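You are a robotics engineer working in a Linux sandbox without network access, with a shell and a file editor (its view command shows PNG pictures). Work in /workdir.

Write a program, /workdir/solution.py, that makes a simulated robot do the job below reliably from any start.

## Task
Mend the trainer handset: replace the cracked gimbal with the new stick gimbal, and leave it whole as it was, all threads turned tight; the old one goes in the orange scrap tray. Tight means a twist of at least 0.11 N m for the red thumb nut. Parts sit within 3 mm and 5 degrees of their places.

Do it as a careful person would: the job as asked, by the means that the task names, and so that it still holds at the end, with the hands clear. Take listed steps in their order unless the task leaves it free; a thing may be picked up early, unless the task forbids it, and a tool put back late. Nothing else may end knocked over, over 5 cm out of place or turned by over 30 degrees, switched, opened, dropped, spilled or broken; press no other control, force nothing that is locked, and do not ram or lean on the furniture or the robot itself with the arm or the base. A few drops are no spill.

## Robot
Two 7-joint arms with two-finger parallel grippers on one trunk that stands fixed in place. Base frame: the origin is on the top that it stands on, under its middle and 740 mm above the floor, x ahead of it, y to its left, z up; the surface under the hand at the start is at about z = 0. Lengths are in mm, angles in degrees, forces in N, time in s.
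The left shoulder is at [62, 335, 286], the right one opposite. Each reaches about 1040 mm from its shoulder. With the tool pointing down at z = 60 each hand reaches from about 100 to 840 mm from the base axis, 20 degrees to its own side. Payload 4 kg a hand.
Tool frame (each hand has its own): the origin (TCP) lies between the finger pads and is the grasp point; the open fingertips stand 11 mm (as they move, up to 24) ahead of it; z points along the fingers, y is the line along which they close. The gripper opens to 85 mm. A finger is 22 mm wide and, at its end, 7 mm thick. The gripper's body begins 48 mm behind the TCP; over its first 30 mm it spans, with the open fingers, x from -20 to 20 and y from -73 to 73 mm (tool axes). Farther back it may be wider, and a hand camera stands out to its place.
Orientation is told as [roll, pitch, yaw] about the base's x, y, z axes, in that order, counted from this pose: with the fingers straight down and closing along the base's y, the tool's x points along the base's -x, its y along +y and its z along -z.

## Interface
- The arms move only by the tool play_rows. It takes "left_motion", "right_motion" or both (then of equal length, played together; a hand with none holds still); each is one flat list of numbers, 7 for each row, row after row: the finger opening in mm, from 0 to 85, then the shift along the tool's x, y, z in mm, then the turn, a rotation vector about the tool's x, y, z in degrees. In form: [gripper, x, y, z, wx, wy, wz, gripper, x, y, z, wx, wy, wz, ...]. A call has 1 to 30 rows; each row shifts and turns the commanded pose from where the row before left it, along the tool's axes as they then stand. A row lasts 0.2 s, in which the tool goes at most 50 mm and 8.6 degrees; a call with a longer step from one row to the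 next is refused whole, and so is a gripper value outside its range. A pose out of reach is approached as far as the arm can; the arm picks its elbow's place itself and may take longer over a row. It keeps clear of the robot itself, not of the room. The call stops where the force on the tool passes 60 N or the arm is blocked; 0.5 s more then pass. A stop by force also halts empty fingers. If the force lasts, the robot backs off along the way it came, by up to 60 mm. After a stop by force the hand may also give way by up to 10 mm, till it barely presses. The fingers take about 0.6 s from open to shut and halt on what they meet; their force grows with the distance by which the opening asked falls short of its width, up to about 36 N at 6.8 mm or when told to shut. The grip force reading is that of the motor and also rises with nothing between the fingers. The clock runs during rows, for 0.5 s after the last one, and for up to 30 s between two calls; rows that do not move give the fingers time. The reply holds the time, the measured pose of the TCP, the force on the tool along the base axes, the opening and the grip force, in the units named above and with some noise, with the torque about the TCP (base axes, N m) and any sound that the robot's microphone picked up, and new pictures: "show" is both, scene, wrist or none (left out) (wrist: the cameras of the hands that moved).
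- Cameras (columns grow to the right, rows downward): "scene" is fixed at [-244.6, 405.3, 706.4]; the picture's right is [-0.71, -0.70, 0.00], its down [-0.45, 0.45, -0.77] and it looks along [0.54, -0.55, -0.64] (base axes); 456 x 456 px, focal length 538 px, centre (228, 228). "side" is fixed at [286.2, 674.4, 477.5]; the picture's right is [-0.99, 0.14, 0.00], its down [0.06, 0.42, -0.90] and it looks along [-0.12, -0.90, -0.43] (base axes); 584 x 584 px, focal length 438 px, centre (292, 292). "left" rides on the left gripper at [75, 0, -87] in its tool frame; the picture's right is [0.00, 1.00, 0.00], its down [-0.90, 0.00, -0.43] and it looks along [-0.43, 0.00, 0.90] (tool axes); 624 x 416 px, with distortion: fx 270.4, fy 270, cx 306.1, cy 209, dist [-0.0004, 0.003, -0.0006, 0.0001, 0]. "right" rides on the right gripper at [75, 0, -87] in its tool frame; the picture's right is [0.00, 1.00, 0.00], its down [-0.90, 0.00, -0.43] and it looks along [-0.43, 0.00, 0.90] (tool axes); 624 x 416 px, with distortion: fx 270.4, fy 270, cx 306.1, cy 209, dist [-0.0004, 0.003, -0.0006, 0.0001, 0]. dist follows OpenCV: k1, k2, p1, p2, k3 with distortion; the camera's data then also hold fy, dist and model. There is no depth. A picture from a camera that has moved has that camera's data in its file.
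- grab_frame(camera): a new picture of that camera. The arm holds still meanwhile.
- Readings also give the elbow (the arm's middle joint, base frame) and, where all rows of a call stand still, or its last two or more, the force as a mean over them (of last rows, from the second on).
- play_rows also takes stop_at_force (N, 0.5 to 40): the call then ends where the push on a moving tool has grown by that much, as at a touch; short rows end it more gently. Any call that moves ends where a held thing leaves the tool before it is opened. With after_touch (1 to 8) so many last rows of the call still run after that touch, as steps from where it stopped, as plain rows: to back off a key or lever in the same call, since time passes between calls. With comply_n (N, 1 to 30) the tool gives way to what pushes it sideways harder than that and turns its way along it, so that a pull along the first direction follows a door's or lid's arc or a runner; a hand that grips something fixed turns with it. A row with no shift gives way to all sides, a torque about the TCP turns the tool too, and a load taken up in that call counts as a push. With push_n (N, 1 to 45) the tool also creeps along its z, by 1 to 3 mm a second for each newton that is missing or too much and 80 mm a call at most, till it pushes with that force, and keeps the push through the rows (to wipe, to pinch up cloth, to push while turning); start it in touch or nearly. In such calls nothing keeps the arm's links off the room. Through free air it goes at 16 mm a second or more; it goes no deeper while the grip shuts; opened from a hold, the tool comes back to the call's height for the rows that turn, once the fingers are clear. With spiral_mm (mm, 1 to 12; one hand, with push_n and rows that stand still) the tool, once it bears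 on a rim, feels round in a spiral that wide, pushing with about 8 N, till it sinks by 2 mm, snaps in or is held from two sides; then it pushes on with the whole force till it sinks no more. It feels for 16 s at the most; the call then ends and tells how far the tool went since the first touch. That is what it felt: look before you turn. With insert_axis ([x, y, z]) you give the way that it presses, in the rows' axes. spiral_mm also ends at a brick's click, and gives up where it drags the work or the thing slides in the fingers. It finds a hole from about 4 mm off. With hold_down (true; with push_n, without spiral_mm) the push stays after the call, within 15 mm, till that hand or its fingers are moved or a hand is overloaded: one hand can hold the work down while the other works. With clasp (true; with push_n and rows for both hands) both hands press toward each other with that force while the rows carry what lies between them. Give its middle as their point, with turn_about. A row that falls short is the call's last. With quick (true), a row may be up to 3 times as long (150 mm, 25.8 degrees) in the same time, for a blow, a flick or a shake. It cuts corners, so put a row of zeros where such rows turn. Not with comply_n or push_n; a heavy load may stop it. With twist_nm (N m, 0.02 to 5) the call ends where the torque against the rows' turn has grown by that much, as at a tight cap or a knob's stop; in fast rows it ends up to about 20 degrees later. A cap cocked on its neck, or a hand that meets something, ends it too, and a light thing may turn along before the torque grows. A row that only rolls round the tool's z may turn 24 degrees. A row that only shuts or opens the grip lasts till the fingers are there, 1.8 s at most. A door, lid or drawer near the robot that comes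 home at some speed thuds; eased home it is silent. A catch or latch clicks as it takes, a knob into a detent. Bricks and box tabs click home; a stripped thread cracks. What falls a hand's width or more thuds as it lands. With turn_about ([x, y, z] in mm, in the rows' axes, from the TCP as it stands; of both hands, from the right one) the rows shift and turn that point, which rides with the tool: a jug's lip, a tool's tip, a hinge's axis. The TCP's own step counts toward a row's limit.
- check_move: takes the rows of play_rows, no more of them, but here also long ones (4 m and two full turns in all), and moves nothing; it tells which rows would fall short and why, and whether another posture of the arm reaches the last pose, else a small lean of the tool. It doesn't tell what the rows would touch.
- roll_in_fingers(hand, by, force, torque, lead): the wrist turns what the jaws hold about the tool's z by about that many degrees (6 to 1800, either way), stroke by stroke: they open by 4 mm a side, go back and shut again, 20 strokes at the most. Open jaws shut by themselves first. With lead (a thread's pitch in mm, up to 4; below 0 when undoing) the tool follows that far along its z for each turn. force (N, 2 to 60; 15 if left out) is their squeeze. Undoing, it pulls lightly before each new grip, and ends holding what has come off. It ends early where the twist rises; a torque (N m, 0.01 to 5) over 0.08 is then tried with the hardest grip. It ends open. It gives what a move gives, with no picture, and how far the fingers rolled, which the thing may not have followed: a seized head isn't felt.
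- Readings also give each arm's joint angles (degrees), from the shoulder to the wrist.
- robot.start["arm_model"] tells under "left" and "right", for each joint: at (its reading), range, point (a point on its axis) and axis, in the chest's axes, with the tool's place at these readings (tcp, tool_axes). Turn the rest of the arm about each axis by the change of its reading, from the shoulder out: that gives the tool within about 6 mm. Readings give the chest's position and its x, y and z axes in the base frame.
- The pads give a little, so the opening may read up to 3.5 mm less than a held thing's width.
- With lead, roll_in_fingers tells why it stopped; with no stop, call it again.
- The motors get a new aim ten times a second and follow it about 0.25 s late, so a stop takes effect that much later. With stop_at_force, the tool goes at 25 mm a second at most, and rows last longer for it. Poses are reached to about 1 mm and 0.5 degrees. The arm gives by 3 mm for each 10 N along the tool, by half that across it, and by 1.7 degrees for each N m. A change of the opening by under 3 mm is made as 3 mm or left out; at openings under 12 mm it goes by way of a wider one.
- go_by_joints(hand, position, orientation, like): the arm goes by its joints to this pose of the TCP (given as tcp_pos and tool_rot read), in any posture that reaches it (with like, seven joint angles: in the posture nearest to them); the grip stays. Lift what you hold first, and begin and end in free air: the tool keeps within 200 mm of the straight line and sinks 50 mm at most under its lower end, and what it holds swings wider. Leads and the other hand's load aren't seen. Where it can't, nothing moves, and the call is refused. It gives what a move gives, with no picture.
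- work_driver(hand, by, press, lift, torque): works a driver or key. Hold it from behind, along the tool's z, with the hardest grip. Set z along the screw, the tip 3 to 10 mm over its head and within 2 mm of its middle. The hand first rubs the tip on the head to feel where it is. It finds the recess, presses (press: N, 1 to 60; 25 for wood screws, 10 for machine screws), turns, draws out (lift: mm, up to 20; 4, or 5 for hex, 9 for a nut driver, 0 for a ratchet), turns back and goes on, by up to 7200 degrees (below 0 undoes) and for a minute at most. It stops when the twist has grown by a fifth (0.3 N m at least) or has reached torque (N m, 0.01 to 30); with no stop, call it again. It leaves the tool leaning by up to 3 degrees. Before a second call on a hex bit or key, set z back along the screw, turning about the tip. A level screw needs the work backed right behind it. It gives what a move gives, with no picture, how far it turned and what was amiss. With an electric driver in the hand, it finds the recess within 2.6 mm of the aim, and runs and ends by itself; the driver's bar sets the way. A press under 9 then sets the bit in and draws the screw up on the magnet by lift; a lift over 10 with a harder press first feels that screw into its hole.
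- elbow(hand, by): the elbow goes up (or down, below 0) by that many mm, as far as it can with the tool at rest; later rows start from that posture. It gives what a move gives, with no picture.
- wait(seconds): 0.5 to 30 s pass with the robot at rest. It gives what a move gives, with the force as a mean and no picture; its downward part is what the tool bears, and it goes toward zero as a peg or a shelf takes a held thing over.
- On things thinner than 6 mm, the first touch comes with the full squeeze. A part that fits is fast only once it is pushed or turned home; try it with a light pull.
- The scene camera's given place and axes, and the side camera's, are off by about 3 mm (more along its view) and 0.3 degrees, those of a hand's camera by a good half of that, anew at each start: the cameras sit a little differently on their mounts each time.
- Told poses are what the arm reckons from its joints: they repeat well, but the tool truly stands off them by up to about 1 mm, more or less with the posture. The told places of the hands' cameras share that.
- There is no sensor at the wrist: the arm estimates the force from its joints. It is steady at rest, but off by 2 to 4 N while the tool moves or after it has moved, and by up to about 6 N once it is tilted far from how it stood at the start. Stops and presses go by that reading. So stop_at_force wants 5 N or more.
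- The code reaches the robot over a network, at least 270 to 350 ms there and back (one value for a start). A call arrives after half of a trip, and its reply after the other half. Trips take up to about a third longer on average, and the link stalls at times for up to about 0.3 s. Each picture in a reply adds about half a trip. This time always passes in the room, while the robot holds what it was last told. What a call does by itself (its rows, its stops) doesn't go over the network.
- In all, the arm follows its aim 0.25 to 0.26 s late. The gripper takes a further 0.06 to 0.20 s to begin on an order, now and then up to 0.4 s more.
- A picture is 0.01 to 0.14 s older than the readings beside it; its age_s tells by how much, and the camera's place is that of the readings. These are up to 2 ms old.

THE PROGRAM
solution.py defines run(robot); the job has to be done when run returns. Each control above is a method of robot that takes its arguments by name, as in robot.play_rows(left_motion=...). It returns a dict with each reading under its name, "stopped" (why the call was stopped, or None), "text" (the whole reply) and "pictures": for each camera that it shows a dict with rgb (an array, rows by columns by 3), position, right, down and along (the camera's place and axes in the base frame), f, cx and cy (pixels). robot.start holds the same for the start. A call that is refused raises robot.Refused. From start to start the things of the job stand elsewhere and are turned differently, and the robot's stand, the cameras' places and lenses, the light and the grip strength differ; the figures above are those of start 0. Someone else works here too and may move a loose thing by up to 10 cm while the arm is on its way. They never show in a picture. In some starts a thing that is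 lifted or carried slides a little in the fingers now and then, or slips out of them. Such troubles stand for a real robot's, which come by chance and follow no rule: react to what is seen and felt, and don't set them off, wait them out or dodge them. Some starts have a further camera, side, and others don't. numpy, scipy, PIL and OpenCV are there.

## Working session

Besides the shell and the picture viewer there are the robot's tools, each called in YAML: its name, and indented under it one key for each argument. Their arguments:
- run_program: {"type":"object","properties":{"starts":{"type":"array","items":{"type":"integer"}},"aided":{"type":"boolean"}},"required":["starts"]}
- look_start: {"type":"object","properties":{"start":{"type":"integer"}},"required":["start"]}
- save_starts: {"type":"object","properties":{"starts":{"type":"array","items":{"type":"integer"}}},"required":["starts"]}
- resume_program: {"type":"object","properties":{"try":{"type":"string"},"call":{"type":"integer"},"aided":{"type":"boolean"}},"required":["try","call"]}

Start 0 reads:
t: 0.0
left_tcp_pos: [543.1, 2.4, 287.6]
left_tool_rot: [0.0, -0.1, 0.0]
left_force: [0.0, 0.0, 0.0]
left_torque: [0.0, 0.0, 0.0]
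left_grip_width: 85.1
left_finger_force: 0.1
left_joint angles: [27.4, 40.9, -15.9, 52.0, 10.3, 88.2, 140.2]
left_elbow: [305.9, 209.0, 605.0]
right_tcp_pos: [420.9, -440.9, 289.6]
right_tool_rot: [0.0, 0.0, 0.1]
right_force: [0.0, 0.0, 0.0]
right_torque: [0.0, 0.0, 0.0]
right_grip_width: 85.1
right_finger_force: 0.0
right_joint angles: [18.5, 12.6, 44.4, 98.8, -9.2, 72.3, -151.9]
right_elbow: [152.9, -306.0, 696.1]
chest position: [0.0, 0.1, 285.9]
chest axes: [[1.0, 0.0004, 0.0], [-0.0004, 1.0, 0.0], [0.0, 0.0, 1.0]]
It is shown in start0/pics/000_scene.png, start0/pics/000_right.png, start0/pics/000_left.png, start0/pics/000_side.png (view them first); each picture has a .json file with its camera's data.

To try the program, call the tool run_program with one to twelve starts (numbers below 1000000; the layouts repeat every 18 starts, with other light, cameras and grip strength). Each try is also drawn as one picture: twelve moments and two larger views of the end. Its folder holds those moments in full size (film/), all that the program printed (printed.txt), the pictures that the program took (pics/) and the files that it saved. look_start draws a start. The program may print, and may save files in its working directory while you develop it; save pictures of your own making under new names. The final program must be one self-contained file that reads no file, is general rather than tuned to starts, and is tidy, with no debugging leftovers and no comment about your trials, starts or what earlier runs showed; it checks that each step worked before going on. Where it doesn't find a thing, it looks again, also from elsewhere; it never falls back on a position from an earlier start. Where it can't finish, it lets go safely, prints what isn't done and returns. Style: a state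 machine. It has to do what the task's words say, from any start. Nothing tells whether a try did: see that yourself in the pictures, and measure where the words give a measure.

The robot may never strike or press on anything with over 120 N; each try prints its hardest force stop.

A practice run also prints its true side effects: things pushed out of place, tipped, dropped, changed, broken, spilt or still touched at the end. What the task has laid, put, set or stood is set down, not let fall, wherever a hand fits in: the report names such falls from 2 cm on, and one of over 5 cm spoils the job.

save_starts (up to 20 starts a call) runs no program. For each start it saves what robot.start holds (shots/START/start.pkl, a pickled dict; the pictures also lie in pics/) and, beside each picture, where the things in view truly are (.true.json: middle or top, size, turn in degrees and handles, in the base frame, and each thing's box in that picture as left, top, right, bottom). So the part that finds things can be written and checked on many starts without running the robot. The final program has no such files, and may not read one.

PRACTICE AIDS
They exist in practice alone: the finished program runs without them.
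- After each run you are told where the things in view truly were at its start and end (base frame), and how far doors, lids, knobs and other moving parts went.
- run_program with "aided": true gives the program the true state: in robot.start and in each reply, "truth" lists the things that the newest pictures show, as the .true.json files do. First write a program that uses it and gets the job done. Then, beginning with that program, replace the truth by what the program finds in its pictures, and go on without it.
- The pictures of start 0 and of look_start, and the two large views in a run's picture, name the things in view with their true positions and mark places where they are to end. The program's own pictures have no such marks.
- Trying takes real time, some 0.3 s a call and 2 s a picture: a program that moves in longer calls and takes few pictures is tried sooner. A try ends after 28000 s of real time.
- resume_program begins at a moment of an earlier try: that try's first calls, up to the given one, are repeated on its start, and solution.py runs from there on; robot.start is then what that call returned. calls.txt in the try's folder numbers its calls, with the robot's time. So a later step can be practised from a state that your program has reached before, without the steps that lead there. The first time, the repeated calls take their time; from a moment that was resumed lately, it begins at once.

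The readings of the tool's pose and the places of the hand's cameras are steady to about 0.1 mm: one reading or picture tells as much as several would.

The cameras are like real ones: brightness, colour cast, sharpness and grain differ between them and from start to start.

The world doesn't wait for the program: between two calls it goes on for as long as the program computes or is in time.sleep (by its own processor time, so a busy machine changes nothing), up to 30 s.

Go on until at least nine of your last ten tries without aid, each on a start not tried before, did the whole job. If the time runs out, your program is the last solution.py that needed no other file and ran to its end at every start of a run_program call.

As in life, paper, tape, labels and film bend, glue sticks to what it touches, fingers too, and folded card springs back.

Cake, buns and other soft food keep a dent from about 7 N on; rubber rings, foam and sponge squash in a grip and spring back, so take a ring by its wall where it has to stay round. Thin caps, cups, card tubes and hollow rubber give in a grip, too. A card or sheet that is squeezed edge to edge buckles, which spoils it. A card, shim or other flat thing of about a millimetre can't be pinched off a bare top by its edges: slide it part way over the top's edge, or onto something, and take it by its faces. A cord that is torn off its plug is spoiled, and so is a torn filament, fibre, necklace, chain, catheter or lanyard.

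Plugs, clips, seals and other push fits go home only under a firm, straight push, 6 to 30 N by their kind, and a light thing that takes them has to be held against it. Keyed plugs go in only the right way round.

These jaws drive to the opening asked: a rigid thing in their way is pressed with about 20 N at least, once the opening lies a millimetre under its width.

```bash
cd /workdir; ls -laR . | head -60; cat start0/pics/*.json
```

```text
.:
total 16
drwxr-xr-x  4 agent agent 4096 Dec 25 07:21 .
drwxr-xr-x 22 root  root  4096 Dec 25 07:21 ..
drwxr-xr-x  2 agent agent 4096 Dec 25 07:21 pics
drwxr-xr-x  3 agent agent 4096 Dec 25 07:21 start0

./pics:
total 8
drwxr-xr-x 2 agent agent 4096 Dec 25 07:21 .
drwxr-xr-x 4 agent agent 4096 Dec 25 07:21 ..

./start0:
total 12
drwxr-xr-x 3 agent agent 4096 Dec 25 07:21 .
drwxr-xr-x 4 agent agent 4096 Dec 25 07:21 ..
drwxr-xr-x 2 agent agent 4096 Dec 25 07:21 pics

./start0/pics:
total 1496
drwxr-xr-x 2 agent agent   4096 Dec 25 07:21 .
drwxr-xr-x 3 agent agent   4096 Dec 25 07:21 ..
-rw-r--r-- 1 agent agent    270 Jan  1  1970 000_left.json
-rw-r--r-- 1 agent agent 310630 Jan  1  1970 000_left.png
-rw-r--r-- 1 agent agent    269 Jan  1  1970 000_right.json
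-rw-r--r-- 1 agent agent 354373 Jan  1  1970 000_right.png
-rw-r--r-- 1 agent agent    196 Jan  1  1970 000_scene.json
-rw-r--r-- 1 agent agent 331592 Jan  1  1970 000_scene.png
-rw-r--r-- 1 agent agent    195 Jan  1  1970 000_side.json
-rw-r--r-- 1 agent agent 505412 Jan  1  1970 000_side.png
{"position": [467.9, 2.7, 374.7], "right": [0.0009, 1.0, -0.0016], "down": [0.9021, -0.0001, 0.4317], "along": [0.4317, -0.0019, -0.9021], "f": 270.4, "cx": 306.1, "cy": 209.0, "fy": 270.0, "dist": [-0.0004, 0.003, -0.0006, 0.0001, 0], "model": "radial", "age_s": 0.018}{"position": [345.4, -441.5, 377.1], "right": [-0.0008, 1.0, -0.0003], "down": [0.9025, 0.0008, 0.4307], "along": [0.4307, 0.0, -0.9025], "f": 270.4, "cx": 306.1, "cy": 209.0, "fy": 270.0, "dist": [-0.0004, 0.003, -0.0006, 0.0001, 0], "model": "radial", "age_s": 0.017}{"position": [-244.6, 405.3, 706.4], "right": [-0.7092, -0.705, 0.0], "down": [-0.4488, 0.4515, -0.7712], "along": [0.5437, -0.5469, -0.6366], "f": 538.1, "cx": 228.0, "cy": 228.0, "age_s": 0.025}{"position": [286.2, 674.4, 477.5], "right": [-0.9905, 0.1377, 0.0], "down": [0.0589, 0.4238, -0.9038], "along": [-0.1245, -0.8952, -0.4279], "f": 437.7, "cx": 292.0, "cy": 292.0, "age_s": 0.028}
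```

View /workdir/start0/pics/000_scene.png

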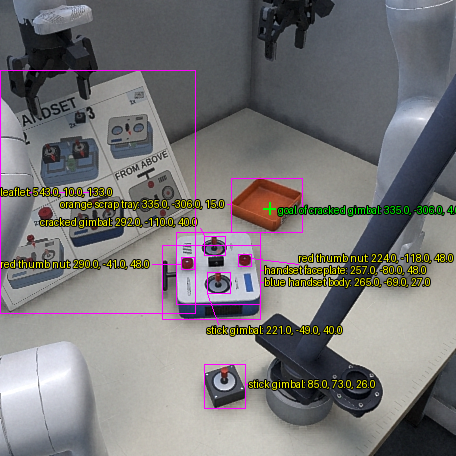

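View /workdir/start0/pics/000_right.png

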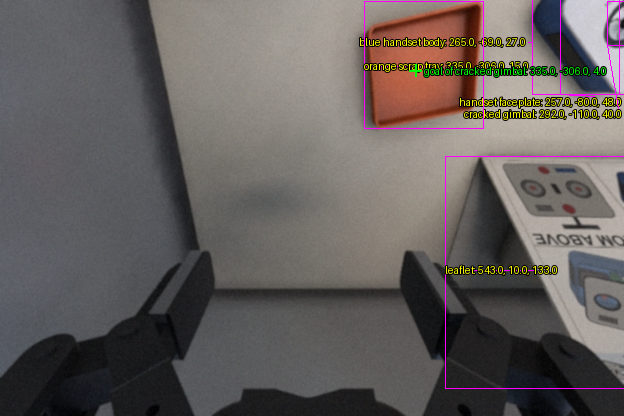

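View /workdir/start0/pics/000_left.png

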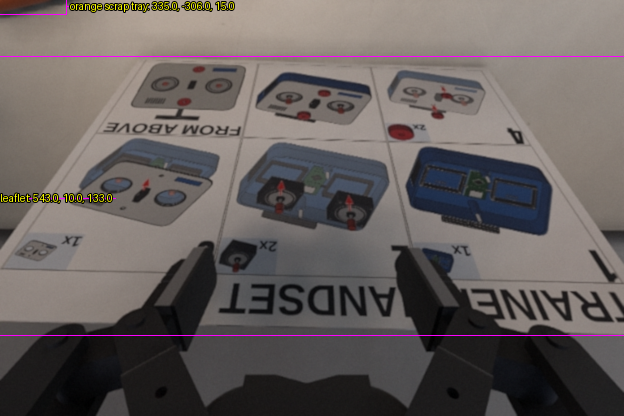

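View /workdir/start0/pics/000_side.png

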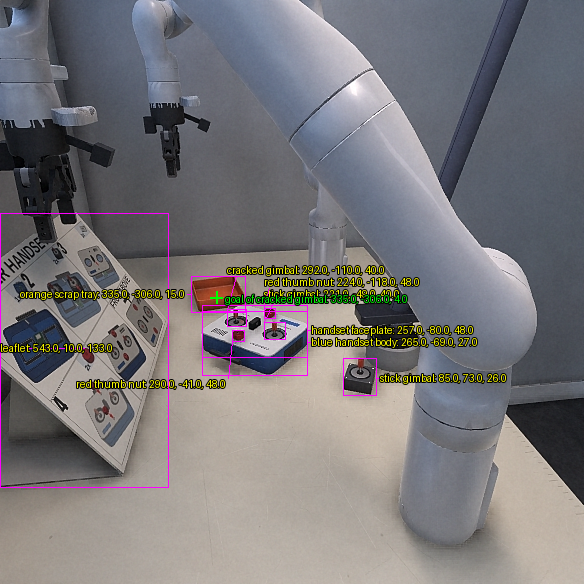

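save_starts:
  starts: [0,1,2,3,4,5,6,7,8,9,10,11,12,13,14,15,16,17]

```text
shots/0: start.pkl, pics/000_scene.true.json, pics/000_right.true.json, pics/000_left.true.json, pics/000_side.true.json
shots/1: start.pkl, pics/000_scene.true.json, pics/000_right.true.json, pics/000_left.true.json, pics/000_side.true.json
shots/2: start.pkl, pics/000_scene.true.json, pics/000_right.true.json, pics/000_left.true.json, pics/000_side.true.json
shots/3: start.pkl, pics/000_scene.true.json, pics/000_right.true.json, pics/000_left.true.json, pics/000_side.true.json
start 4: the simulator could not run this start; take another
shots/5: start.pkl, pics/000_scene.true.json, pics/000_right.true.json, pics/000_left.true.json, pics/000_side.true.json
shots/6: start.pkl, pics/000_scene.true.json, pics/000_right.true.json, pics/000_left.true.json, pics/000_side.true.json
shots/7: start.pkl, pics/000_scene.true.json, pics/000_right.true.json, pics/000_left.true.json, pics/000_side.true.json
shots/8: start.pkl, pics/000_scene.true.json, pics/000_right.true.json, pics/000_left.true.json, pics/000_side.true.json
shots/9: start.pkl, pics/000_scene.true.json, pics/000_right.true.json, pics/000_left.true.json, pics/000_side.true.json
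shots/10: start.pkl, pics/000_scene.true.json, pics/000_right.true.json, pics/000_left.true.json, pics/000_side.true.json
shots/11: start.pkl, pics/000_scene.true.json, pics/000_right.true.json, pics/000_left.true.json, pics/000_side.true.json
shots/12: start.pkl, pics/000_scene.true.json, pics/000_right.true.json, pics/000_left.true.json, pics/000_side.true.json
shots/13: start.pkl, pics/000_scene.true.json, pics/000_right.true.json, pics/000_left.true.json, pics/000_side.true.json
shots/14: start.pkl, pics/000_scene.true.json, pics/000_right.true.json, pics/000_left.true.json, pics/000_side.true.json
shots/15: start.pkl, pics/000_scene.true.json, pics/000_right.true.json, pics/000_left.true.json, pics/000_side.true.json
shots/16: start.pkl, pics/000_scene.true.json, pics/000_right.true.json, pics/000_left.true.json, pics/000_side.true.json
shots/17: start.pkl, pics/000_scene.true.json, pics/000_right.true.json, pics/000_left.true.json, pics/000_side.true.json
```

```bash
cd /workdir; ls shots/0 shots/0/pics; cat shots/0/pics/000_scene.true.json; python3 -c "
import pickle
d=pickle.load(open('shots/0/start.pkl','rb'))
for k,v in d.items():
    if k=='pictures':
        for c,p in v.items(): print(c,{a:(b.shape if hasattr(b,'shape') else b) for a,b in p.items()})
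    else: print(k,v)
"; nproc; free -g; python3 -V; python3 -c "import cv2,scipy,numpy;print(cv2.__version__,scipy.__version__,numpy.__version__)"; pip list 2>/dev/null
```

```text
shots/0:
pics
start.pkl

shots/0/pics:
000_left.json
000_left.png
000_left.true.json
000_right.json
000_right.png
000_right.true.json
000_scene.json
000_scene.png
000_scene.true.json
000_side.json
000_side.png
000_side.true.json
{"time_s": 0.0, "things": [{"name": "blue handset body", "centre": [265.0, -69.0, 27.0], "size": [175.0, 167.0, 54.0], "yaw": -40.0, "tilt": 0, "foot_top_z": [0.0, 54.0], "box": [162, 245, 260, 319]}, {"name": "stick gimbal", "centre": [221.0, -49.0, 40.0], "size": [48.0, 48.0, 52.0], "yaw": -40.0, "tilt": 0, "foot_top_z": [14.0, 66.0], "box": [207, 272, 230, 293]}, {"name": "stick gimbal", "centre": [85.0, 73.0, 26.0], "size": [48.0, 48.0, 52.0], "yaw": 155.0, "tilt": 0, "foot_top_z": [0.0, 52.0], "box": [204, 364, 245, 408]}, {"name": "handset faceplate", "centre": [257.0, -80.0, 48.0], "size": [175.0, 140.0, 20.0], "yaw": -40.0, "tilt": 0, "foot_top_z": [38.0, 58.0], "box": [176, 232, 260, 304]}, {"name": "red thumb nut", "centre": [224.0, -118.0, 48.0], "size": [22.0, 22.0, 14.0], "yaw": -40.0, "tilt": 0, "foot_top_z": [41.0, 55.0], "box": [238, 254, 251, 266]}, {"name": "red thumb nut", "centre": [290.0, -41.0, 48.0], "size": [22.0, 22.0, 14.0], "yaw": -40.0, "tilt": 0, "foot_top_z": [41.0, 55.0], "box": [181, 257, 194, 269]}, {"name": "cracked gimbal", "centre": [292.0, -110.0, 40.0], "size": [48.0, 48.0, 52.0], "yaw": -40.0, "tilt": 0, "foot_top_z": [14.0, 66.0], "box": [204, 236, 225, 255]}, {"name": "orange scrap tray", "top": [335.0, -306.0, 4.0], "size": [110.0, 100.0], "yaw": 101.0}, {"name": "leaflet", "centre": [543.0, 10.0, 133.0], "size": [420.0, 193.0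, 265.0], "yaw": -91.0, "tilt": 0, "foot_top_z": [0.0, 265.0], "box": [0, 70, 195, 313]}, {"name": "orange scrap tray", "centre": [335.0, -306.0, 15.0], "size": [120.0, 110.0, 30.0], "yaw": -79.0, "tilt": 0, "foot_top_z": [0.0, 30.0], "box": [231, 178, 302, 232]}]}stopped None
text t: 0.0
left_tcp_pos: [543.1, 2.4, 287.6]
left_tool_rot: [0.0, -0.1, 0.0]
left_force: [0.0, 0.0, 0.0]
left_torque: [0.0, 0.0, 0.0]
left_grip_width: 85.1
left_finger_force: 0.1
left_joint angles: [27.4, 40.9, -15.9, 52.0, 10.3, 88.2, 140.2]
left_elbow: [305.9, 209.0, 605.0]
right_tcp_pos: [420.9, -440.9, 289.6]
right_tool_rot: [0.0, 0.0, 0.1]
right_force: [0.0, 0.0, 0.0]
right_torque: [0.0, 0.0, 0.0]
right_grip_width: 85.1
right_finger_force: 0.0
right_joint angles: [18.5, 12.6, 44.4, 98.8, -9.2, 72.3, -151.9]
right_elbow: [152.9, -306.0, 696.1]
chest position: [0.0, 0.1, 285.9]
chest axes: [[1.0, 0.0004, 0.0], [-0.0004, 1.0, 0.0], [0.0, 0.0, 1.0]]
t 0.0
left_tcp_pos [543.1, 2.4, 287.6]
left_tool_rot [0.0, -0.1, 0.0]
left_force [0.0, 0.0, 0.0]
left_torque [0.0, 0.0, 0.0]
left_grip_width 85.1
left_finger_force 0.1
left_joint angles [27.4, 40.9, -15.9, 52.0, 10.3, 88.2, 140.2]
left_elbow [305.9, 209.0, 605.0]
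right_tcp_pos [420.9, -440.9, 289.6]
right_tool_rot [0.0, 0.0, 0.1]
right_force [0.0, 0.0, 0.0]
right_torque [0.0, 0.0, 0.0]
right_grip_width 85.1
right_finger_force 0.0
right_joint angles [18.5, 12.6, 44.4, 98.8, -9.2, 72.3, -151.9]
right_elbow [152.9, -306.0, 696.1]
chest position [0.0, 0.1, 285.9]
chest axes [[1.0, 0.0004, 0.0], [-0.0004, 1.0, 0.0], [0.0, 0.0, 1.0]]
scene {'position': (3,), 'right': (3,), 'down': (3,), 'along': (3,), 'f': 538.1, 'cx': 228.0, 'cy': 228.0, 'age_s': 0.025, 'rgb': (456, 456, 3)}
right {'position': (3,), 'right': (3,), 'down': (3,), 'along': (3,), 'f': 270.4, 'cx': 306.1, 'cy': 209.0, 'fy': 270.0, 'dist': (5,), 'model': 'radial', 'age_s': 0.017, 'rgb': (416, 624, 3)}
left {'position': (3,), 'right': (3,), 'down': (3,), 'along': (3,), 'f': 270.4, 'cx': 306.1, 'cy': 209.0, 'fy': 270.0, 'dist': (5,), 'model': 'radial', 'age_s': 0.018, 'rgb': (416, 624, 3)}
side {'position': (3,), 'right': (3,), 'down': (3,), 'along': (3,), 'f': 437.7, 'cx': 292.0, 'cy': 292.0, 'age_s': 0.028, 'rgb': (584, 584, 3)}
arm_model {'left': {'at': [27.41, 40.87, -15.85, 51.98, 10.3, 88.2, 140.23], 'range': [[-175.0, 175.0], [-126.0, 126.0], [-175.0, 175.0], [2.0, 145.0], [-175.0, 175.0], [-117.0, 117.0], [-175.0, 175.0]], 'point': [[60.0, 330.0, -128.3], [62.5, 334.8, 0.0], [187.6, 277.1, 159.1], [305.8, 208.9, 319.3], [461.8, 70.6, 314.2], [543.0, 2.6, 311.0], [543.1, 2.3, 143.5]], 'axis': [[0.0, 0.0, -1.0], [0.4603, 0.8878, 0.0], [0.5809, -0.3012, 0.7562], [0.6262, 0.7589, -0.1787], [0.7675, -0.6403, -0.0302], [0.6406, 0.7679, 0.0], [0.001, -0.0008, -1.0]], 'slides': [False, False, False, False, False, False, False], 'tcp': [543.2, 2.2, 1.5], 'tool_axes': [[-1.0, 0.0012, -0.001], [0.0012, 1.0, -0.0008], [0.001, -0.0008, -1.0]]}, 'right': {'at': [18.46, 12.56, 44.38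, 98.83, -9.23, 72.34, -151.91], 'range': [[-175.0, 175.0], [-126.0, 126.0], [-175.0, 175.0], [2.0, 145.0], [-175.0, 175.0], [-117.0, 117.0], [-175.0, 175.0]], 'point': [[60.0, -330.0, -128.3], [61.7, -335.1, 0.0], [107.1, -326.7, 205.4], [153.2, -306.5, 409.8], [331.2, -394.1, 345.5], [420.4, -441.4, 313.4], [420.5, -441.2, 145.9]], 'axis': [[0.0, 0.0, 1.0], [-0.3166, 0.9486, 0.0], [-0.2063, -0.0689, -0.9761], [0.4213, 0.8941, -0.1521], [-0.841, 0.4479, 0.3034], [0.4703, 0.8825, 0.0008], [-0.0004, -0.0007, 1.0]], 'slides': [False, False, False, False, False, False, False], 'tcp': [420.6, -441.1, 3.9], 'tool_axes': [[-1.0, -0.0006, -0.0004], [-0.0006, 1.0, 0.0007], [0.0004, 0.0007, -1.0]]}}
2
               total        used        free      shared  buff/cache   available
Mem:               3           0           3           0           0           3
Swap:              0           0           0
Python 3.13.15
4.12.0 1.16.1 2.3.5
```

```bash
cd /workdir; mkdir -p dev; cat > dev/summ.py <<'E'
import pickle,json,glob,sys,numpy as np
from PIL import Image
for s in sorted(int(x.split('/')[1]) for x in glob.glob('shots/*')):
    try: d=pickle.load(open(f'shots/{s}/start.pkl','rb'))
    except Exception as e: print(s,e); continue
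    th={}
    for f in glob.glob(f'shots/{s}/pics/*.true.json'):
        for t in json.load(open(f))['things']:
            if 'centre' in t: th[(t['name'],tuple(t['centre']))]=t
    print('==',s,list(d['pictures']),'L',d['left_tcp_pos'],d['left_tool_rot'],'R',d['right_tcp_pos'],d['right_tool_rot'],'chest',d['chest position'], 'scene',d['pictures']['scene']['position'],d['pictures']['scene']['f'],d['pictures']['scene']['rgb'].shape, d['pictures']['left']['f'], d['pictures']['left']['rgb'].shape)
    for k in sorted(th): t=th[k]; print('    ',t['name'],t['centre'],t['size'],t['yaw'],t['foot_top_z'])
E
python3 dev/summ.py
```

```text
== 0 ['scene', 'right', 'left', 'side'] L [543.1, 2.4, 287.6] [0.0, -0.1, 0.0] R [420.9, -440.9, 289.6] [0.0, 0.0, 0.1] chest [0.0, 0.1, 285.9] scene [-244.6  405.3  706.4] 538.1 (456, 456, 3) 270.4 (416, 624, 3)
     blue handset body [265.0, -69.0, 27.0] [175.0, 167.0, 54.0] -40.0 [0.0, 54.0]
     cracked gimbal [292.0, -110.0, 40.0] [48.0, 48.0, 52.0] -40.0 [14.0, 66.0]
     handset faceplate [257.0, -80.0, 48.0] [175.0, 140.0, 20.0] -40.0 [38.0, 58.0]
     leaflet [543.0, 10.0, 133.0] [420.0, 193.0, 265.0] -91.0 [0.0, 265.0]
     orange scrap tray [335.0, -306.0, 15.0] [120.0, 110.0, 30.0] -79.0 [0.0, 30.0]
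     red thumb nut [224.0, -118.0, 48.0] [22.0, 22.0, 14.0] -40.0 [41.0, 55.0]
     red thumb nut [290.0, -41.0, 48.0] [22.0, 22.0, 14.0] -40.0 [41.0, 55.0]
     stick gimbal [85.0, 73.0, 26.0] [48.0, 48.0, 52.0] 155.0 [0.0, 52.0]
     stick gimbal [221.0, -49.0, 40.0] [48.0, 48.0, 52.0] -40.0 [14.0, 66.0]
== 1 ['scene', 'right', 'left', 'side'] L [535.5, 93.1, 256.3] [0.0, 0.0, 0.1] R [471.2, -366.6, 301.5] [0.0, -0.1, 0.1] chest [0.1, -0.2, 285.8] scene [-87.6 360.1 804.7] 426.4 (456, 456, 3) 270.4 (416, 624, 3)
     blue handset body [207.0, -27.0, 27.0] [175.0, 167.0, 54.0] -91.0 [0.0, 54.0]
     cracked gimbal [193.0, -74.0, 40.0] [48.0, 48.0, 52.0] -91.0 [14.0, 66.0]
     handset faceplate [193.0, -27.0, 48.0] [175.0, 140.0, 20.0] -91.0 [38.0, 58.0]
     leaflet [594.0, -93.0, 133.0] [420.0, 193.0, 265.0] -97.0 [0.0, 265.0]
     orange scrap tray [221.0, -295.0, 15.0] [120.0, 110.0, 30.0] -128.0 [0.0, 30.0]
     red thumb nut [142.0, -26.0, 48.0] [22.0, 22.0, 14.0] -91.0 [41.0, 55.0]
     red thumb nut [244.0, -27.0, 48.0] [22.0, 22.0, 14.0] -91.0 [41.0, 55.0]
     stick gimbal [194.0, 20.0, 40.0] [48.0, 48.0, 52.0] -91.0 [14.0, 66.0]
     stick gimbal [342.0, 103.0, 26.0] [48.0, 48.0, 52.0] -85.0 [0.0, 52.0]
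== 2 ['scene', 'right', 'left', 'side'] L [444.3, 571.0, 320.2] [0.0, 0.0, 0.0] R [376.1, 5.9, 258.2] [0.0, 0.0, 0.0] chest [0.1, -0.0, 285.7] scene [ -95.6 -267.   755.9] 434.7 (456, 456, 3) 270.4 (416, 624, 3)
     blue handset body [266.0, 287.0, 27.0] [175.0, 167.0, 54.0] 136.0 [0.0, 54.0]
     cracked gimbal [241.0, 329.0, 40.0] [48.0, 48.0, 52.0] 136.0 [14.0, 66.0]
     handset faceplate [275.0, 296.0, 48.0] [175.0, 140.0, 20.0] 136.0 [38.0, 58.0]
     red thumb nut [240.0, 260.0, 48.0] [22.0, 22.0, 14.0] 136.0 [41.0, 55.0]
     red thumb nut [310.0, 333.0, 48.0] [22.0, 22.0, 14.0] 136.0 [41.0, 55.0]
     stick gimbal [25.0, 217.0, 26.0] [48.0, 48.0, 52.0] -86.0 [0.0, 52.0]
     stick gimbal [309.0, 264.0, 40.0] [48.0, 48.0, 52.0] 136.0 [14.0, 66.0]
== 3 ['scene', 'right', 'left', 'side'] L [439.7, 463.8, 282.2] [0.0, 0.0, 0.0] R [372.9, 50.3, 285.8] [0.0, 0.0, 0.0] chest [0.1, -0.1, 285.9] scene [-157.3 -347.2  906.1] 485.2 (456, 456, 3) 270.4 (416, 624, 3)
     blue handset body [204.0, 162.0, 27.0] [175.0, 167.0, 54.0] -110.0 [0.0, 54.0]
     cracked gimbal [175.0, 122.0, 40.0] [48.0, 48.0, 52.0] -110.0 [14.0, 66.0]
     handset faceplate [191.0, 167.0, 48.0] [175.0, 140.0, 20.0] -110.0 [38.0, 58.0]
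     leaflet [531.0, 208.0, 133.0] [420.0, 193.0, 265.0] -97.0 [0.0, 265.0]
     orange scrap tray [187.0, -194.0, 15.0] [120.0, 110.0, 30.0] -69.0 [0.0, 30.0]
     red thumb nut [143.0, 184.0, 48.0] [22.0, 22.0, 14.0] -110.0 [41.0, 55.0]
     red thumb nut [239.0, 149.0, 48.0] [22.0, 22.0, 14.0] -110.0 [41.0, 55.0]
     stick gimbal [148.0, 345.0, 26.0] [48.0, 48.0, 52.0] 12.0 [0.0, 52.0]
     stick gimbal [207.0, 211.0, 40.0] [48.0, 48.0, 52.0] -110.0 [14.0, 66.0]
== 5 ['scene', 'right', 'left', 'side'] L [425.0, 175.4, 344.7] [0.1, 0.0, 0.1] R [449.8, -305.3, 333.2] [0.0, -0.1, 0.0] chest [0.1, 0.1, 285.7] scene [-240.2  347.5  864. ] 501.5 (456, 456, 3) 270.4 (416, 624, 3)
     blue handset body [289.0, 16.0, 27.0] [175.0, 167.0, 54.0] -68.0 [0.0, 54.0]
     cracked gimbal [294.0, -33.0, 40.0] [48.0, 48.0, 52.0] -68.0 [14.0, 66.0]
     handset faceplate [276.0, 11.0, 48.0] [175.0, 140.0, 20.0] -68.0 [38.0, 58.0]
     leaflet [551.0, 115.0, 133.0] [420.0, 193.0, 265.0] -86.0 [0.0, 265.0]
     orange scrap tray [317.0, -227.0, 15.0] [120.0, 110.0, 30.0] -93.0 [0.0, 30.0]
     red thumb nut [229.0, -8.0, 48.0] [22.0, 22.0, 14.0] -68.0 [41.0, 55.0]
     red thumb nut [324.0, 30.0, 48.0] [22.0, 22.0, 14.0] -68.0 [41.0, 55.0]
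     stick gimbal [120.0, 96.0, 26.0] [48.0, 48.0, 52.0] -51.0 [0.0, 52.0]
     stick gimbal [259.0, 54.0, 40.0] [48.0, 48.0, 52.0] -68.0 [14.0, 66.0]
== 6 ['scene', 'right', 'left', 'side'] L [375.0, -28.2, 273.9] [0.0, 0.0, 0.0] R [446.2, -639.5, 270.7] [0.0, 0.0, 0.1] chest [-0.3, -0.2, 285.9] scene [  206.7 -1058.    737.1] 547.4 (456, 456, 3) 270.4 (416, 624, 3)
     blue handset body [225.0, -450.0, 27.0] [175.0, 167.0, 54.0] 14.0 [0.0, 54.0]
     cracked gimbal [274.0, -451.0, 40.0] [48.0, 48.0, 52.0] 14.0 [14.0, 66.0]
     handset faceplate [228.0, -463.0, 48.0] [175.0, 140.0, 20.0] 14.0 [38.0, 58.0]
     leaflet [479.0, -73.0, 133.0] [420.0, 193.0, 265.0] -50.0 [0.0, 265.0]
     orange scrap tray [481.0, -368.0, 15.0] [120.0, 110.0, 30.0] -73.0 [0.0, 30.0]
     red thumb nut [216.0, -413.0, 48.0] [22.0, 22.0, 14.0] 14.0 [41.0, 55.0]
     red thumb nut [241.0, -512.0, 48.0] [22.0, 22.0, 14.0] 14.0 [41.0, 55.0]
     stick gimbal [183.0, -474.0, 40.0] [48.0, 48.0, 52.0] 14.0 [14.0, 66.0]
     stick gimbal [235.0, -71.0, 26.0] [48.0, 48.0, 52.0] -62.0 [0.0, 52.0]
== 7 ['scene', 'right', 'left', 'side'] L [425.3, 175.6, 322.9] [0.0, 0.0, 0.0] R [433.6, -153.7, 347.5] [0.0, 0.0, 0.0] chest [-0.0, -0.1, 285.8] scene [-267.  -472.8  731.2] 580.0 (456, 456, 3) 270.4 (416, 624, 3)
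     blue handset body [209.0, 5.0, 27.0] [175.0, 167.0, 54.0] -38.0 [0.0, 54.0]
     cracked gimbal [237.0, -34.0, 40.0] [48.0, 48.0, 52.0] -38.0 [14.0, 66.0]
     handset faceplate [200.0, -5.0, 48.0] [175.0, 140.0, 20.0] -38.0 [38.0, 58.0]
     leaflet [553.0, 75.0, 133.0] [420.0, 193.0, 265.0] -96.0 [0.0, 265.0]
     orange scrap tray [295.0, -251.0, 15.0] [120.0, 110.0, 30.0] -52.0 [0.0, 30.0]
     red thumb nut [169.0, -45.0, 48.0] [22.0, 22.0, 14.0] -38.0 [41.0, 55.0]
     red thumb nut [232.0, 35.0, 48.0] [22.0, 22.0, 14.0] -38.0 [41.0, 55.0]
     stick gimbal [163.0, 24.0, 40.0] [48.0, 48.0, 52.0] -38.0 [14.0, 66.0]
     stick gimbal [258.0, 288.0, 26.0] [48.0, 48.0, 52.0] 158.0 [0.0, 52.0]
== 8 ['scene', 'right', 'left', 'side'] L [509.7, 365.2, 324.3] [0.0, 0.0, 0.1] R [447.0, -109.4, 284.4] [0.0, -0.1, -0.1] chest [0.0, 0.1, 285.7] scene [-129.6 -414.4  817.2] 512.7 (456, 456, 3) 270.4 (416, 624, 3)
     blue handset body [290.0, 80.0, 27.0] [175.0, 167.0, 54.0] -120.0 [0.0, 54.0]
     cracked gimbal [255.0, 46.0, 40.0] [48.0, 48.0, 52.0] -120.0 [14.0, 66.0]
     handset faceplate [278.0, 87.0, 48.0] [175.0, 140.0, 20.0] -120.0 [38.0, 58.0]
     leaflet [578.0, 70.0, 133.0] [420.0, 193.0, 265.0] -91.0 [0.0, 265.0]
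     orange scrap tray [250.0, -173.0, 15.0] [120.0, 110.0, 30.0] -62.0 [0.0, 30.0]
     red thumb nut [234.0, 112.0, 48.0] [22.0, 22.0, 14.0] -120.0 [41.0, 55.0]
     red thumb nut [322.0, 61.0, 48.0] [22.0, 22.0, 14.0] -120.0 [41.0, 55.0]
     stick gimbal [247.0, 243.0, 26.0] [48.0, 48.0, 52.0] 105.0 [0.0, 52.0]
     stick gimbal [302.0, 127.0, 40.0] [48.0, 48.0, 52.0] -120.0 [14.0, 66.0]
== 9 ['scene', 'right', 'left', 'side'] L [372.8, 269.0, 348.1] [0.0, 0.0, 0.0] R [442.5, -124.6, 296.3] [0.0, 0.1, -0.1] chest [-0.1, -0.1, 285.7] scene [345.3 712.2 731.4] 524.1 (456, 456, 3) 270.4 (416, 624, 3)
     blue handset body [328.0, 126.0, 27.0] [175.0, 167.0, 54.0] -97.0 [0.0, 54.0]
     cracked gimbal [309.0, 81.0, 40.0] [48.0, 48.0, 52.0] -97.0 [14.0, 66.0]
     handset faceplate [315.0, 127.0, 48.0] [175.0, 140.0, 20.0] -97.0 [38.0, 58.0]
     leaflet [543.0, 191.0, 133.0] [420.0, 193.0, 265.0] -91.0 [0.0, 265.0]
     orange scrap tray [220.0, -147.0, 15.0] [120.0, 110.0, 30.0] -94.0 [0.0, 30.0]
     red thumb nut [264.0, 134.0, 48.0] [22.0, 22.0, 14.0] -97.0 [41.0, 55.0]
     red thumb nut [365.0, 121.0, 48.0] [22.0, 22.0, 14.0] -97.0 [41.0, 55.0]
     stick gimbal [135.0, -22.0, 26.0] [48.0, 48.0, 52.0] -58.0 [0.0, 52.0]
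     stick gimbal [320.0, 174.0, 40.0] [48.0, 48.0, 52.0] -97.0 [14.0, 66.0]
== 10 ['scene', 'right', 'left', 'side'] L [455.8, 62.5, 246.3] [0.0, 0.0, 0.2] R [449.8, -401.1, 260.0] [0.0, 0.0, 0.0] chest [-0.2, -0.2, 285.7] scene [-289.8  420.   594.5] 494.3 (456, 456, 3) 270.4 (416, 624, 3)
     blue handset body [283.0, -60.0, 27.0] [175.0, 167.0, 54.0] -129.0 [0.0, 54.0]
     cracked gimbal [243.0, -88.0, 40.0] [48.0, 48.0, 52.0] -129.0 [14.0, 66.0]
     handset faceplate [272.0, -52.0, 48.0] [175.0, 140.0, 20.0] -129.0 [38.0, 58.0]
     leaflet [548.0, -85.0, 133.0] [420.0, 193.0, 265.0] -86.0 [0.0, 265.0]
     orange scrap tray [252.0, -329.0, 15.0] [120.0, 110.0, 30.0] -81.0 [0.0, 30.0]
     red thumb nut [233.0, -20.0, 48.0] [22.0, 22.0, 14.0] -129.0 [41.0, 55.0]
     red thumb nut [312.0, -83.0, 48.0] [22.0, 22.0, 14.0] -129.0 [41.0, 55.0]
     stick gimbal [177.0, 120.0, 26.0] [48.0, 48.0, 52.0] 65.0 [0.0, 52.0]
     stick gimbal [302.0, -15.0, 40.0] [48.0, 48.0, 52.0] -129.0 [14.0, 66.0]
== 11 ['scene', 'right', 'left', 'side'] L [375.3, -33.1, 261.0] [0.1, 0.0, 0.2] R [421.9, -554.9, 289.7] [0.0, 0.0, 0.1] chest [0.1, 0.2, 285.7] scene [240.2 610.5 744.2] 460.1 (456, 456, 3) 270.4 (416, 624, 3)
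     blue handset body [226.0, -146.0, 27.0] [175.0, 167.0, 54.0] -82.0 [0.0, 54.0]
     cracked gimbal [219.0, -195.0, 40.0] [48.0, 48.0, 52.0] -82.0 [14.0, 66.0]
     handset faceplate [213.0, -148.0, 48.0] [175.0, 140.0, 20.0] -82.0 [38.0, 58.0]
     leaflet [549.0, 60.0, 133.0] [420.0, 193.0, 265.0] -107.0 [0.0, 265.0]
     orange scrap tray [342.0, -347.0, 15.0] [120.0, 110.0, 30.0] -113.0 [0.0, 30.0]
     red thumb nut [162.0, -156.0, 48.0] [22.0, 22.0, 14.0] -82.0 [41.0, 55.0]
     red thumb nut [263.0, -141.0, 48.0] [22.0, 22.0, 14.0] -82.0 [41.0, 55.0]
     stick gimbal [206.0, -102.0, 40.0] [48.0, 48.0, 52.0] -82.0 [14.0, 66.0]
     stick gimbal [236.0, 53.0, 26.0] [48.0, 48.0, 52.0] 85.0 [0.0, 52.0]
== 12 ['scene', 'right', 'left', 'side'] L [440.1, 628.7, 249.7] [0.0, 0.0, 0.0] R [376.5, 20.7, 289.3] [0.0, -0.1, 0.0] chest [-0.0, 0.1, 285.8] scene [130.9 947.1 759.5] 435.7 (456, 456, 3) 270.4 (416, 624, 3)
     blue handset body [289.0, 145.0, 27.0] [175.0, 167.0, 54.0] -102.0 [0.0, 54.0]
     cracked gimbal [266.0, 102.0, 40.0] [48.0, 48.0, 52.0] -102.0 [14.0, 66.0]
     handset faceplate [276.0, 148.0, 48.0] [175.0, 140.0, 20.0] -102.0 [38.0, 58.0]
     leaflet [549.0, -20.0, 133.0] [420.0, 193.0, 265.0] -103.0 [0.0, 265.0]
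     orange scrap tray [151.0, -130.0, 15.0] [120.0, 110.0, 30.0] -83.0 [0.0, 30.0]
     red thumb nut [226.0, 159.0, 48.0] [22.0, 22.0, 14.0] -102.0 [41.0, 55.0]
     red thumb nut [326.0, 137.0, 48.0] [22.0, 22.0, 14.0] -102.0 [41.0, 55.0]
     stick gimbal [166.0, 389.0, 26.0] [48.0, 48.0, 52.0] 142.0 [0.0, 52.0]
     stick gimbal [286.0, 194.0, 40.0] [48.0, 48.0, 52.0] -102.0 [14.0, 66.0]
== 13 ['scene', 'right', 'left', 'side'] L [523.6, 269.4, 275.9] [0.0, 0.0, 0.1] R [451.8, -84.9, 251.0] [0.0, 0.0, 0.0] chest [0.1, 0.0, 285.8] scene [-58.3 421.4 866.5] 377.9 (456, 456, 3) 270.4 (416, 624, 3)
     blue handset body [315.0, 60.0, 27.0] [175.0, 167.0, 54.0] -73.0 [0.0, 54.0]
     cracked gimbal [316.0, 11.0, 40.0] [48.0, 48.0, 52.0] -73.0 [14.0, 66.0]
     handset faceplate [302.0, 56.0, 48.0] [175.0, 140.0, 20.0] -73.0 [38.0, 58.0]
     leaflet [606.0, 62.0, 133.0] [420.0, 193.0, 265.0] -94.0 [0.0, 265.0]
     orange scrap tray [186.0, -176.0, 15.0] [120.0, 110.0, 30.0] -72.0 [0.0, 30.0]
     red thumb nut [253.0, 41.0, 48.0] [22.0, 22.0, 14.0] -73.0 [41.0, 55.0]
     red thumb nut [351.0, 71.0, 48.0] [22.0, 22.0, 14.0] -73.0 [41.0, 55.0]
     stick gimbal [288.0, 101.0, 40.0] [48.0, 48.0, 52.0] -73.0 [14.0, 66.0]
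     stick gimbal [382.0, 284.0, 26.0] [48.0, 48.0, 52.0] -69.0 [0.0, 52.0]
== 14 ['scene', 'right', 'left', 'side'] L [535.5, 91.6, 280.8] [0.0, 0.0, 0.1] R [435.9, -324.5, 283.4] [0.2, -0.1, 0.0] chest [0.1, 0.1, 285.9] scene [-158.   341.5  852.9] 444.3 (456, 456, 3) 270.4 (416, 624, 3)
     blue handset body [203.0, -40.0, 27.0] [175.0, 167.0, 54.0] -112.0 [0.0, 54.0]
     cracked gimbal [173.0, -78.0, 40.0] [48.0, 48.0, 52.0] -112.0 [14.0, 66.0]
     handset faceplate [191.0, -34.0, 48.0] [175.0, 140.0, 20.0] -112.0 [38.0, 58.0]
     leaflet [480.0, 11.0, 133.0] [420.0, 193.0, 265.0] -86.0 [0.0, 265.0]
     orange scrap tray [374.0, -312.0, 15.0] [120.0, 110.0, 30.0] -96.0 [0.0, 30.0]
     red thumb nut [144.0, -15.0, 48.0] [22.0, 22.0, 14.0] -112.0 [41.0, 55.0]
     red thumb nut [238.0, -54.0, 48.0] [22.0, 22.0, 14.0] -112.0 [41.0, 55.0]
     stick gimbal [129.0, 195.0, 26.0] [48.0, 48.0, 52.0] -117.0 [0.0, 52.0]
     stick gimbal [209.0, 9.0, 40.0] [48.0, 48.0, 52.0] -112.0 [14.0, 66.0]
== 15 ['scene', 'right', 'left', 'side'] L [444.5, 120.7, 339.0] [0.2, 0.0, -0.2] R [478.8, -258.4, 318.6] [0.1, 0.0, -0.1] chest [0.0, 0.1, 285.7] scene [-731.2  919.7 1078.7] 626.4 (456, 456, 3) 270.4 (416, 624, 3)
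     blue handset body [211.0, -28.0, 27.0] [175.0, 167.0, 54.0] -68.0 [0.0, 54.0]
     cracked gimbal [216.0, -76.0, 40.0] [48.0, 48.0, 52.0] -68.0 [14.0, 66.0]
     handset faceplate [198.0, -33.0, 48.0] [175.0, 140.0, 20.0] -68.0 [38.0, 58.0]
     leaflet [594.0, 58.0, 133.0] [420.0, 193.0, 265.0] -90.0 [0.0, 265.0]
     orange scrap tray [409.0, -120.0, 15.0] [120.0, 110.0, 30.0] -74.0 [0.0, 30.0]
     red thumb nut [151.0, -52.0, 48.0] [22.0, 22.0, 14.0] -68.0 [41.0, 55.0]
     red thumb nut [245.0, -14.0, 48.0] [22.0, 22.0, 14.0] -68.0 [41.0, 55.0]
     stick gimbal [180.0, 11.0, 40.0] [48.0, 48.0, 52.0] -68.0 [14.0, 66.0]
     stick gimbal [439.0, 9.0, 26.0] [48.0, 48.0, 52.0] -71.0 [0.0, 52.0]
== 16 ['scene', 'right', 'left', 'side'] L [405.5, 362.1, 328.5] [0.0, 0.0, 0.0] R [374.8, -30.1, 292.5] [0.0, 0.0, 0.0] chest [0.0, -0.1, 285.8] scene [-737.4 -287.8  972.4] 626.4 (456, 456, 3) 270.4 (416, 624, 3)
     blue handset body [232.0, 16.0, 27.0] [175.0, 167.0, 54.0] 23.0 [0.0, 54.0]
     cracked gimbal [280.0, 23.0, 40.0] [48.0, 48.0, 52.0] 23.0 [14.0, 66.0]
     handset faceplate [237.0, 4.0, 48.0] [175.0, 140.0, 20.0] 23.0 [38.0, 58.0]
     orange scrap tray [255.0, 336.0, 15.0] [120.0, 110.0, 30.0] 39.0 [0.0, 30.0]
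     red thumb nut [217.0, 51.0, 48.0] [22.0, 22.0, 14.0] 23.0 [41.0, 55.0]
     red thumb nut [257.0, -43.0, 48.0] [22.0, 22.0, 14.0] 23.0 [41.0, 55.0]
     stick gimbal [85.0, 154.0, 26.0] [48.0, 48.0, 52.0] 54.0 [0.0, 52.0]
     stick gimbal [194.0, -15.0, 40.0] [48.0, 48.0, 52.0] 23.0 [14.0, 66.0]
== 17 ['scene', 'right', 'left', 'side'] L [454.2, 73.1, 270.3] [0.0, 0.0, 0.1] R [440.7, -446.4, 276.8] [0.1, 0.0, 0.0] chest [0.0, 0.1, 285.9] scene [435.7 510.2 810.9] 483.8 (456, 456, 3) 270.4 (416, 624, 3)
     blue handset body [200.0, -56.0, 27.0] [175.0, 167.0, 54.0] -35.0 [0.0, 54.0]
     cracked gimbal [231.0, -94.0, 40.0] [48.0, 48.0, 52.0] -35.0 [14.0, 66.0]
     handset faceplate [192.0, -67.0, 48.0] [175.0, 140.0, 20.0] -35.0 [38.0, 58.0]
     leaflet [498.0, 121.0, 133.0] [420.0, 193.0, 265.0] -93.0 [0.0, 265.0]
     orange scrap tray [297.0, -273.0, 15.0] [120.0, 110.0, 30.0] -127.0 [0.0, 30.0]
     red thumb nut [163.0, -109.0, 48.0] [22.0, 22.0, 14.0] -35.0 [41.0, 55.0]
     red thumb nut [221.0, -26.0, 48.0] [22.0, 22.0, 14.0] -35.0 [41.0, 55.0]
     stick gimbal [154.0, -40.0, 40.0] [48.0, 48.0, 52.0] -35.0 [14.0, 66.0]
     stick gimbal [253.0, 187.0, 26.0] [48.0, 48.0, 52.0] 141.0 [0.0, 52.0]
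```

```bash
cd /workdir; python3 -c "
from PIL import Image
import glob
ss=[0,1,2,3,5,6,7,8,9,10,11,12,13,14,15,16,17]
for part,sub in enumerate([ss[:9],ss[9:]]):
    M=Image.new('RGB',(456*3,456*3))
    for i,s in enumerate(sub):
        im=Image.open(f'shots/{s}/pics/000_scene.png'); M.paste(im.resize((456,456)),((i%3)*456,(i//3)*456))
    M.save(f'dev/m{part}.png')
"
```

```text
(no output)
```

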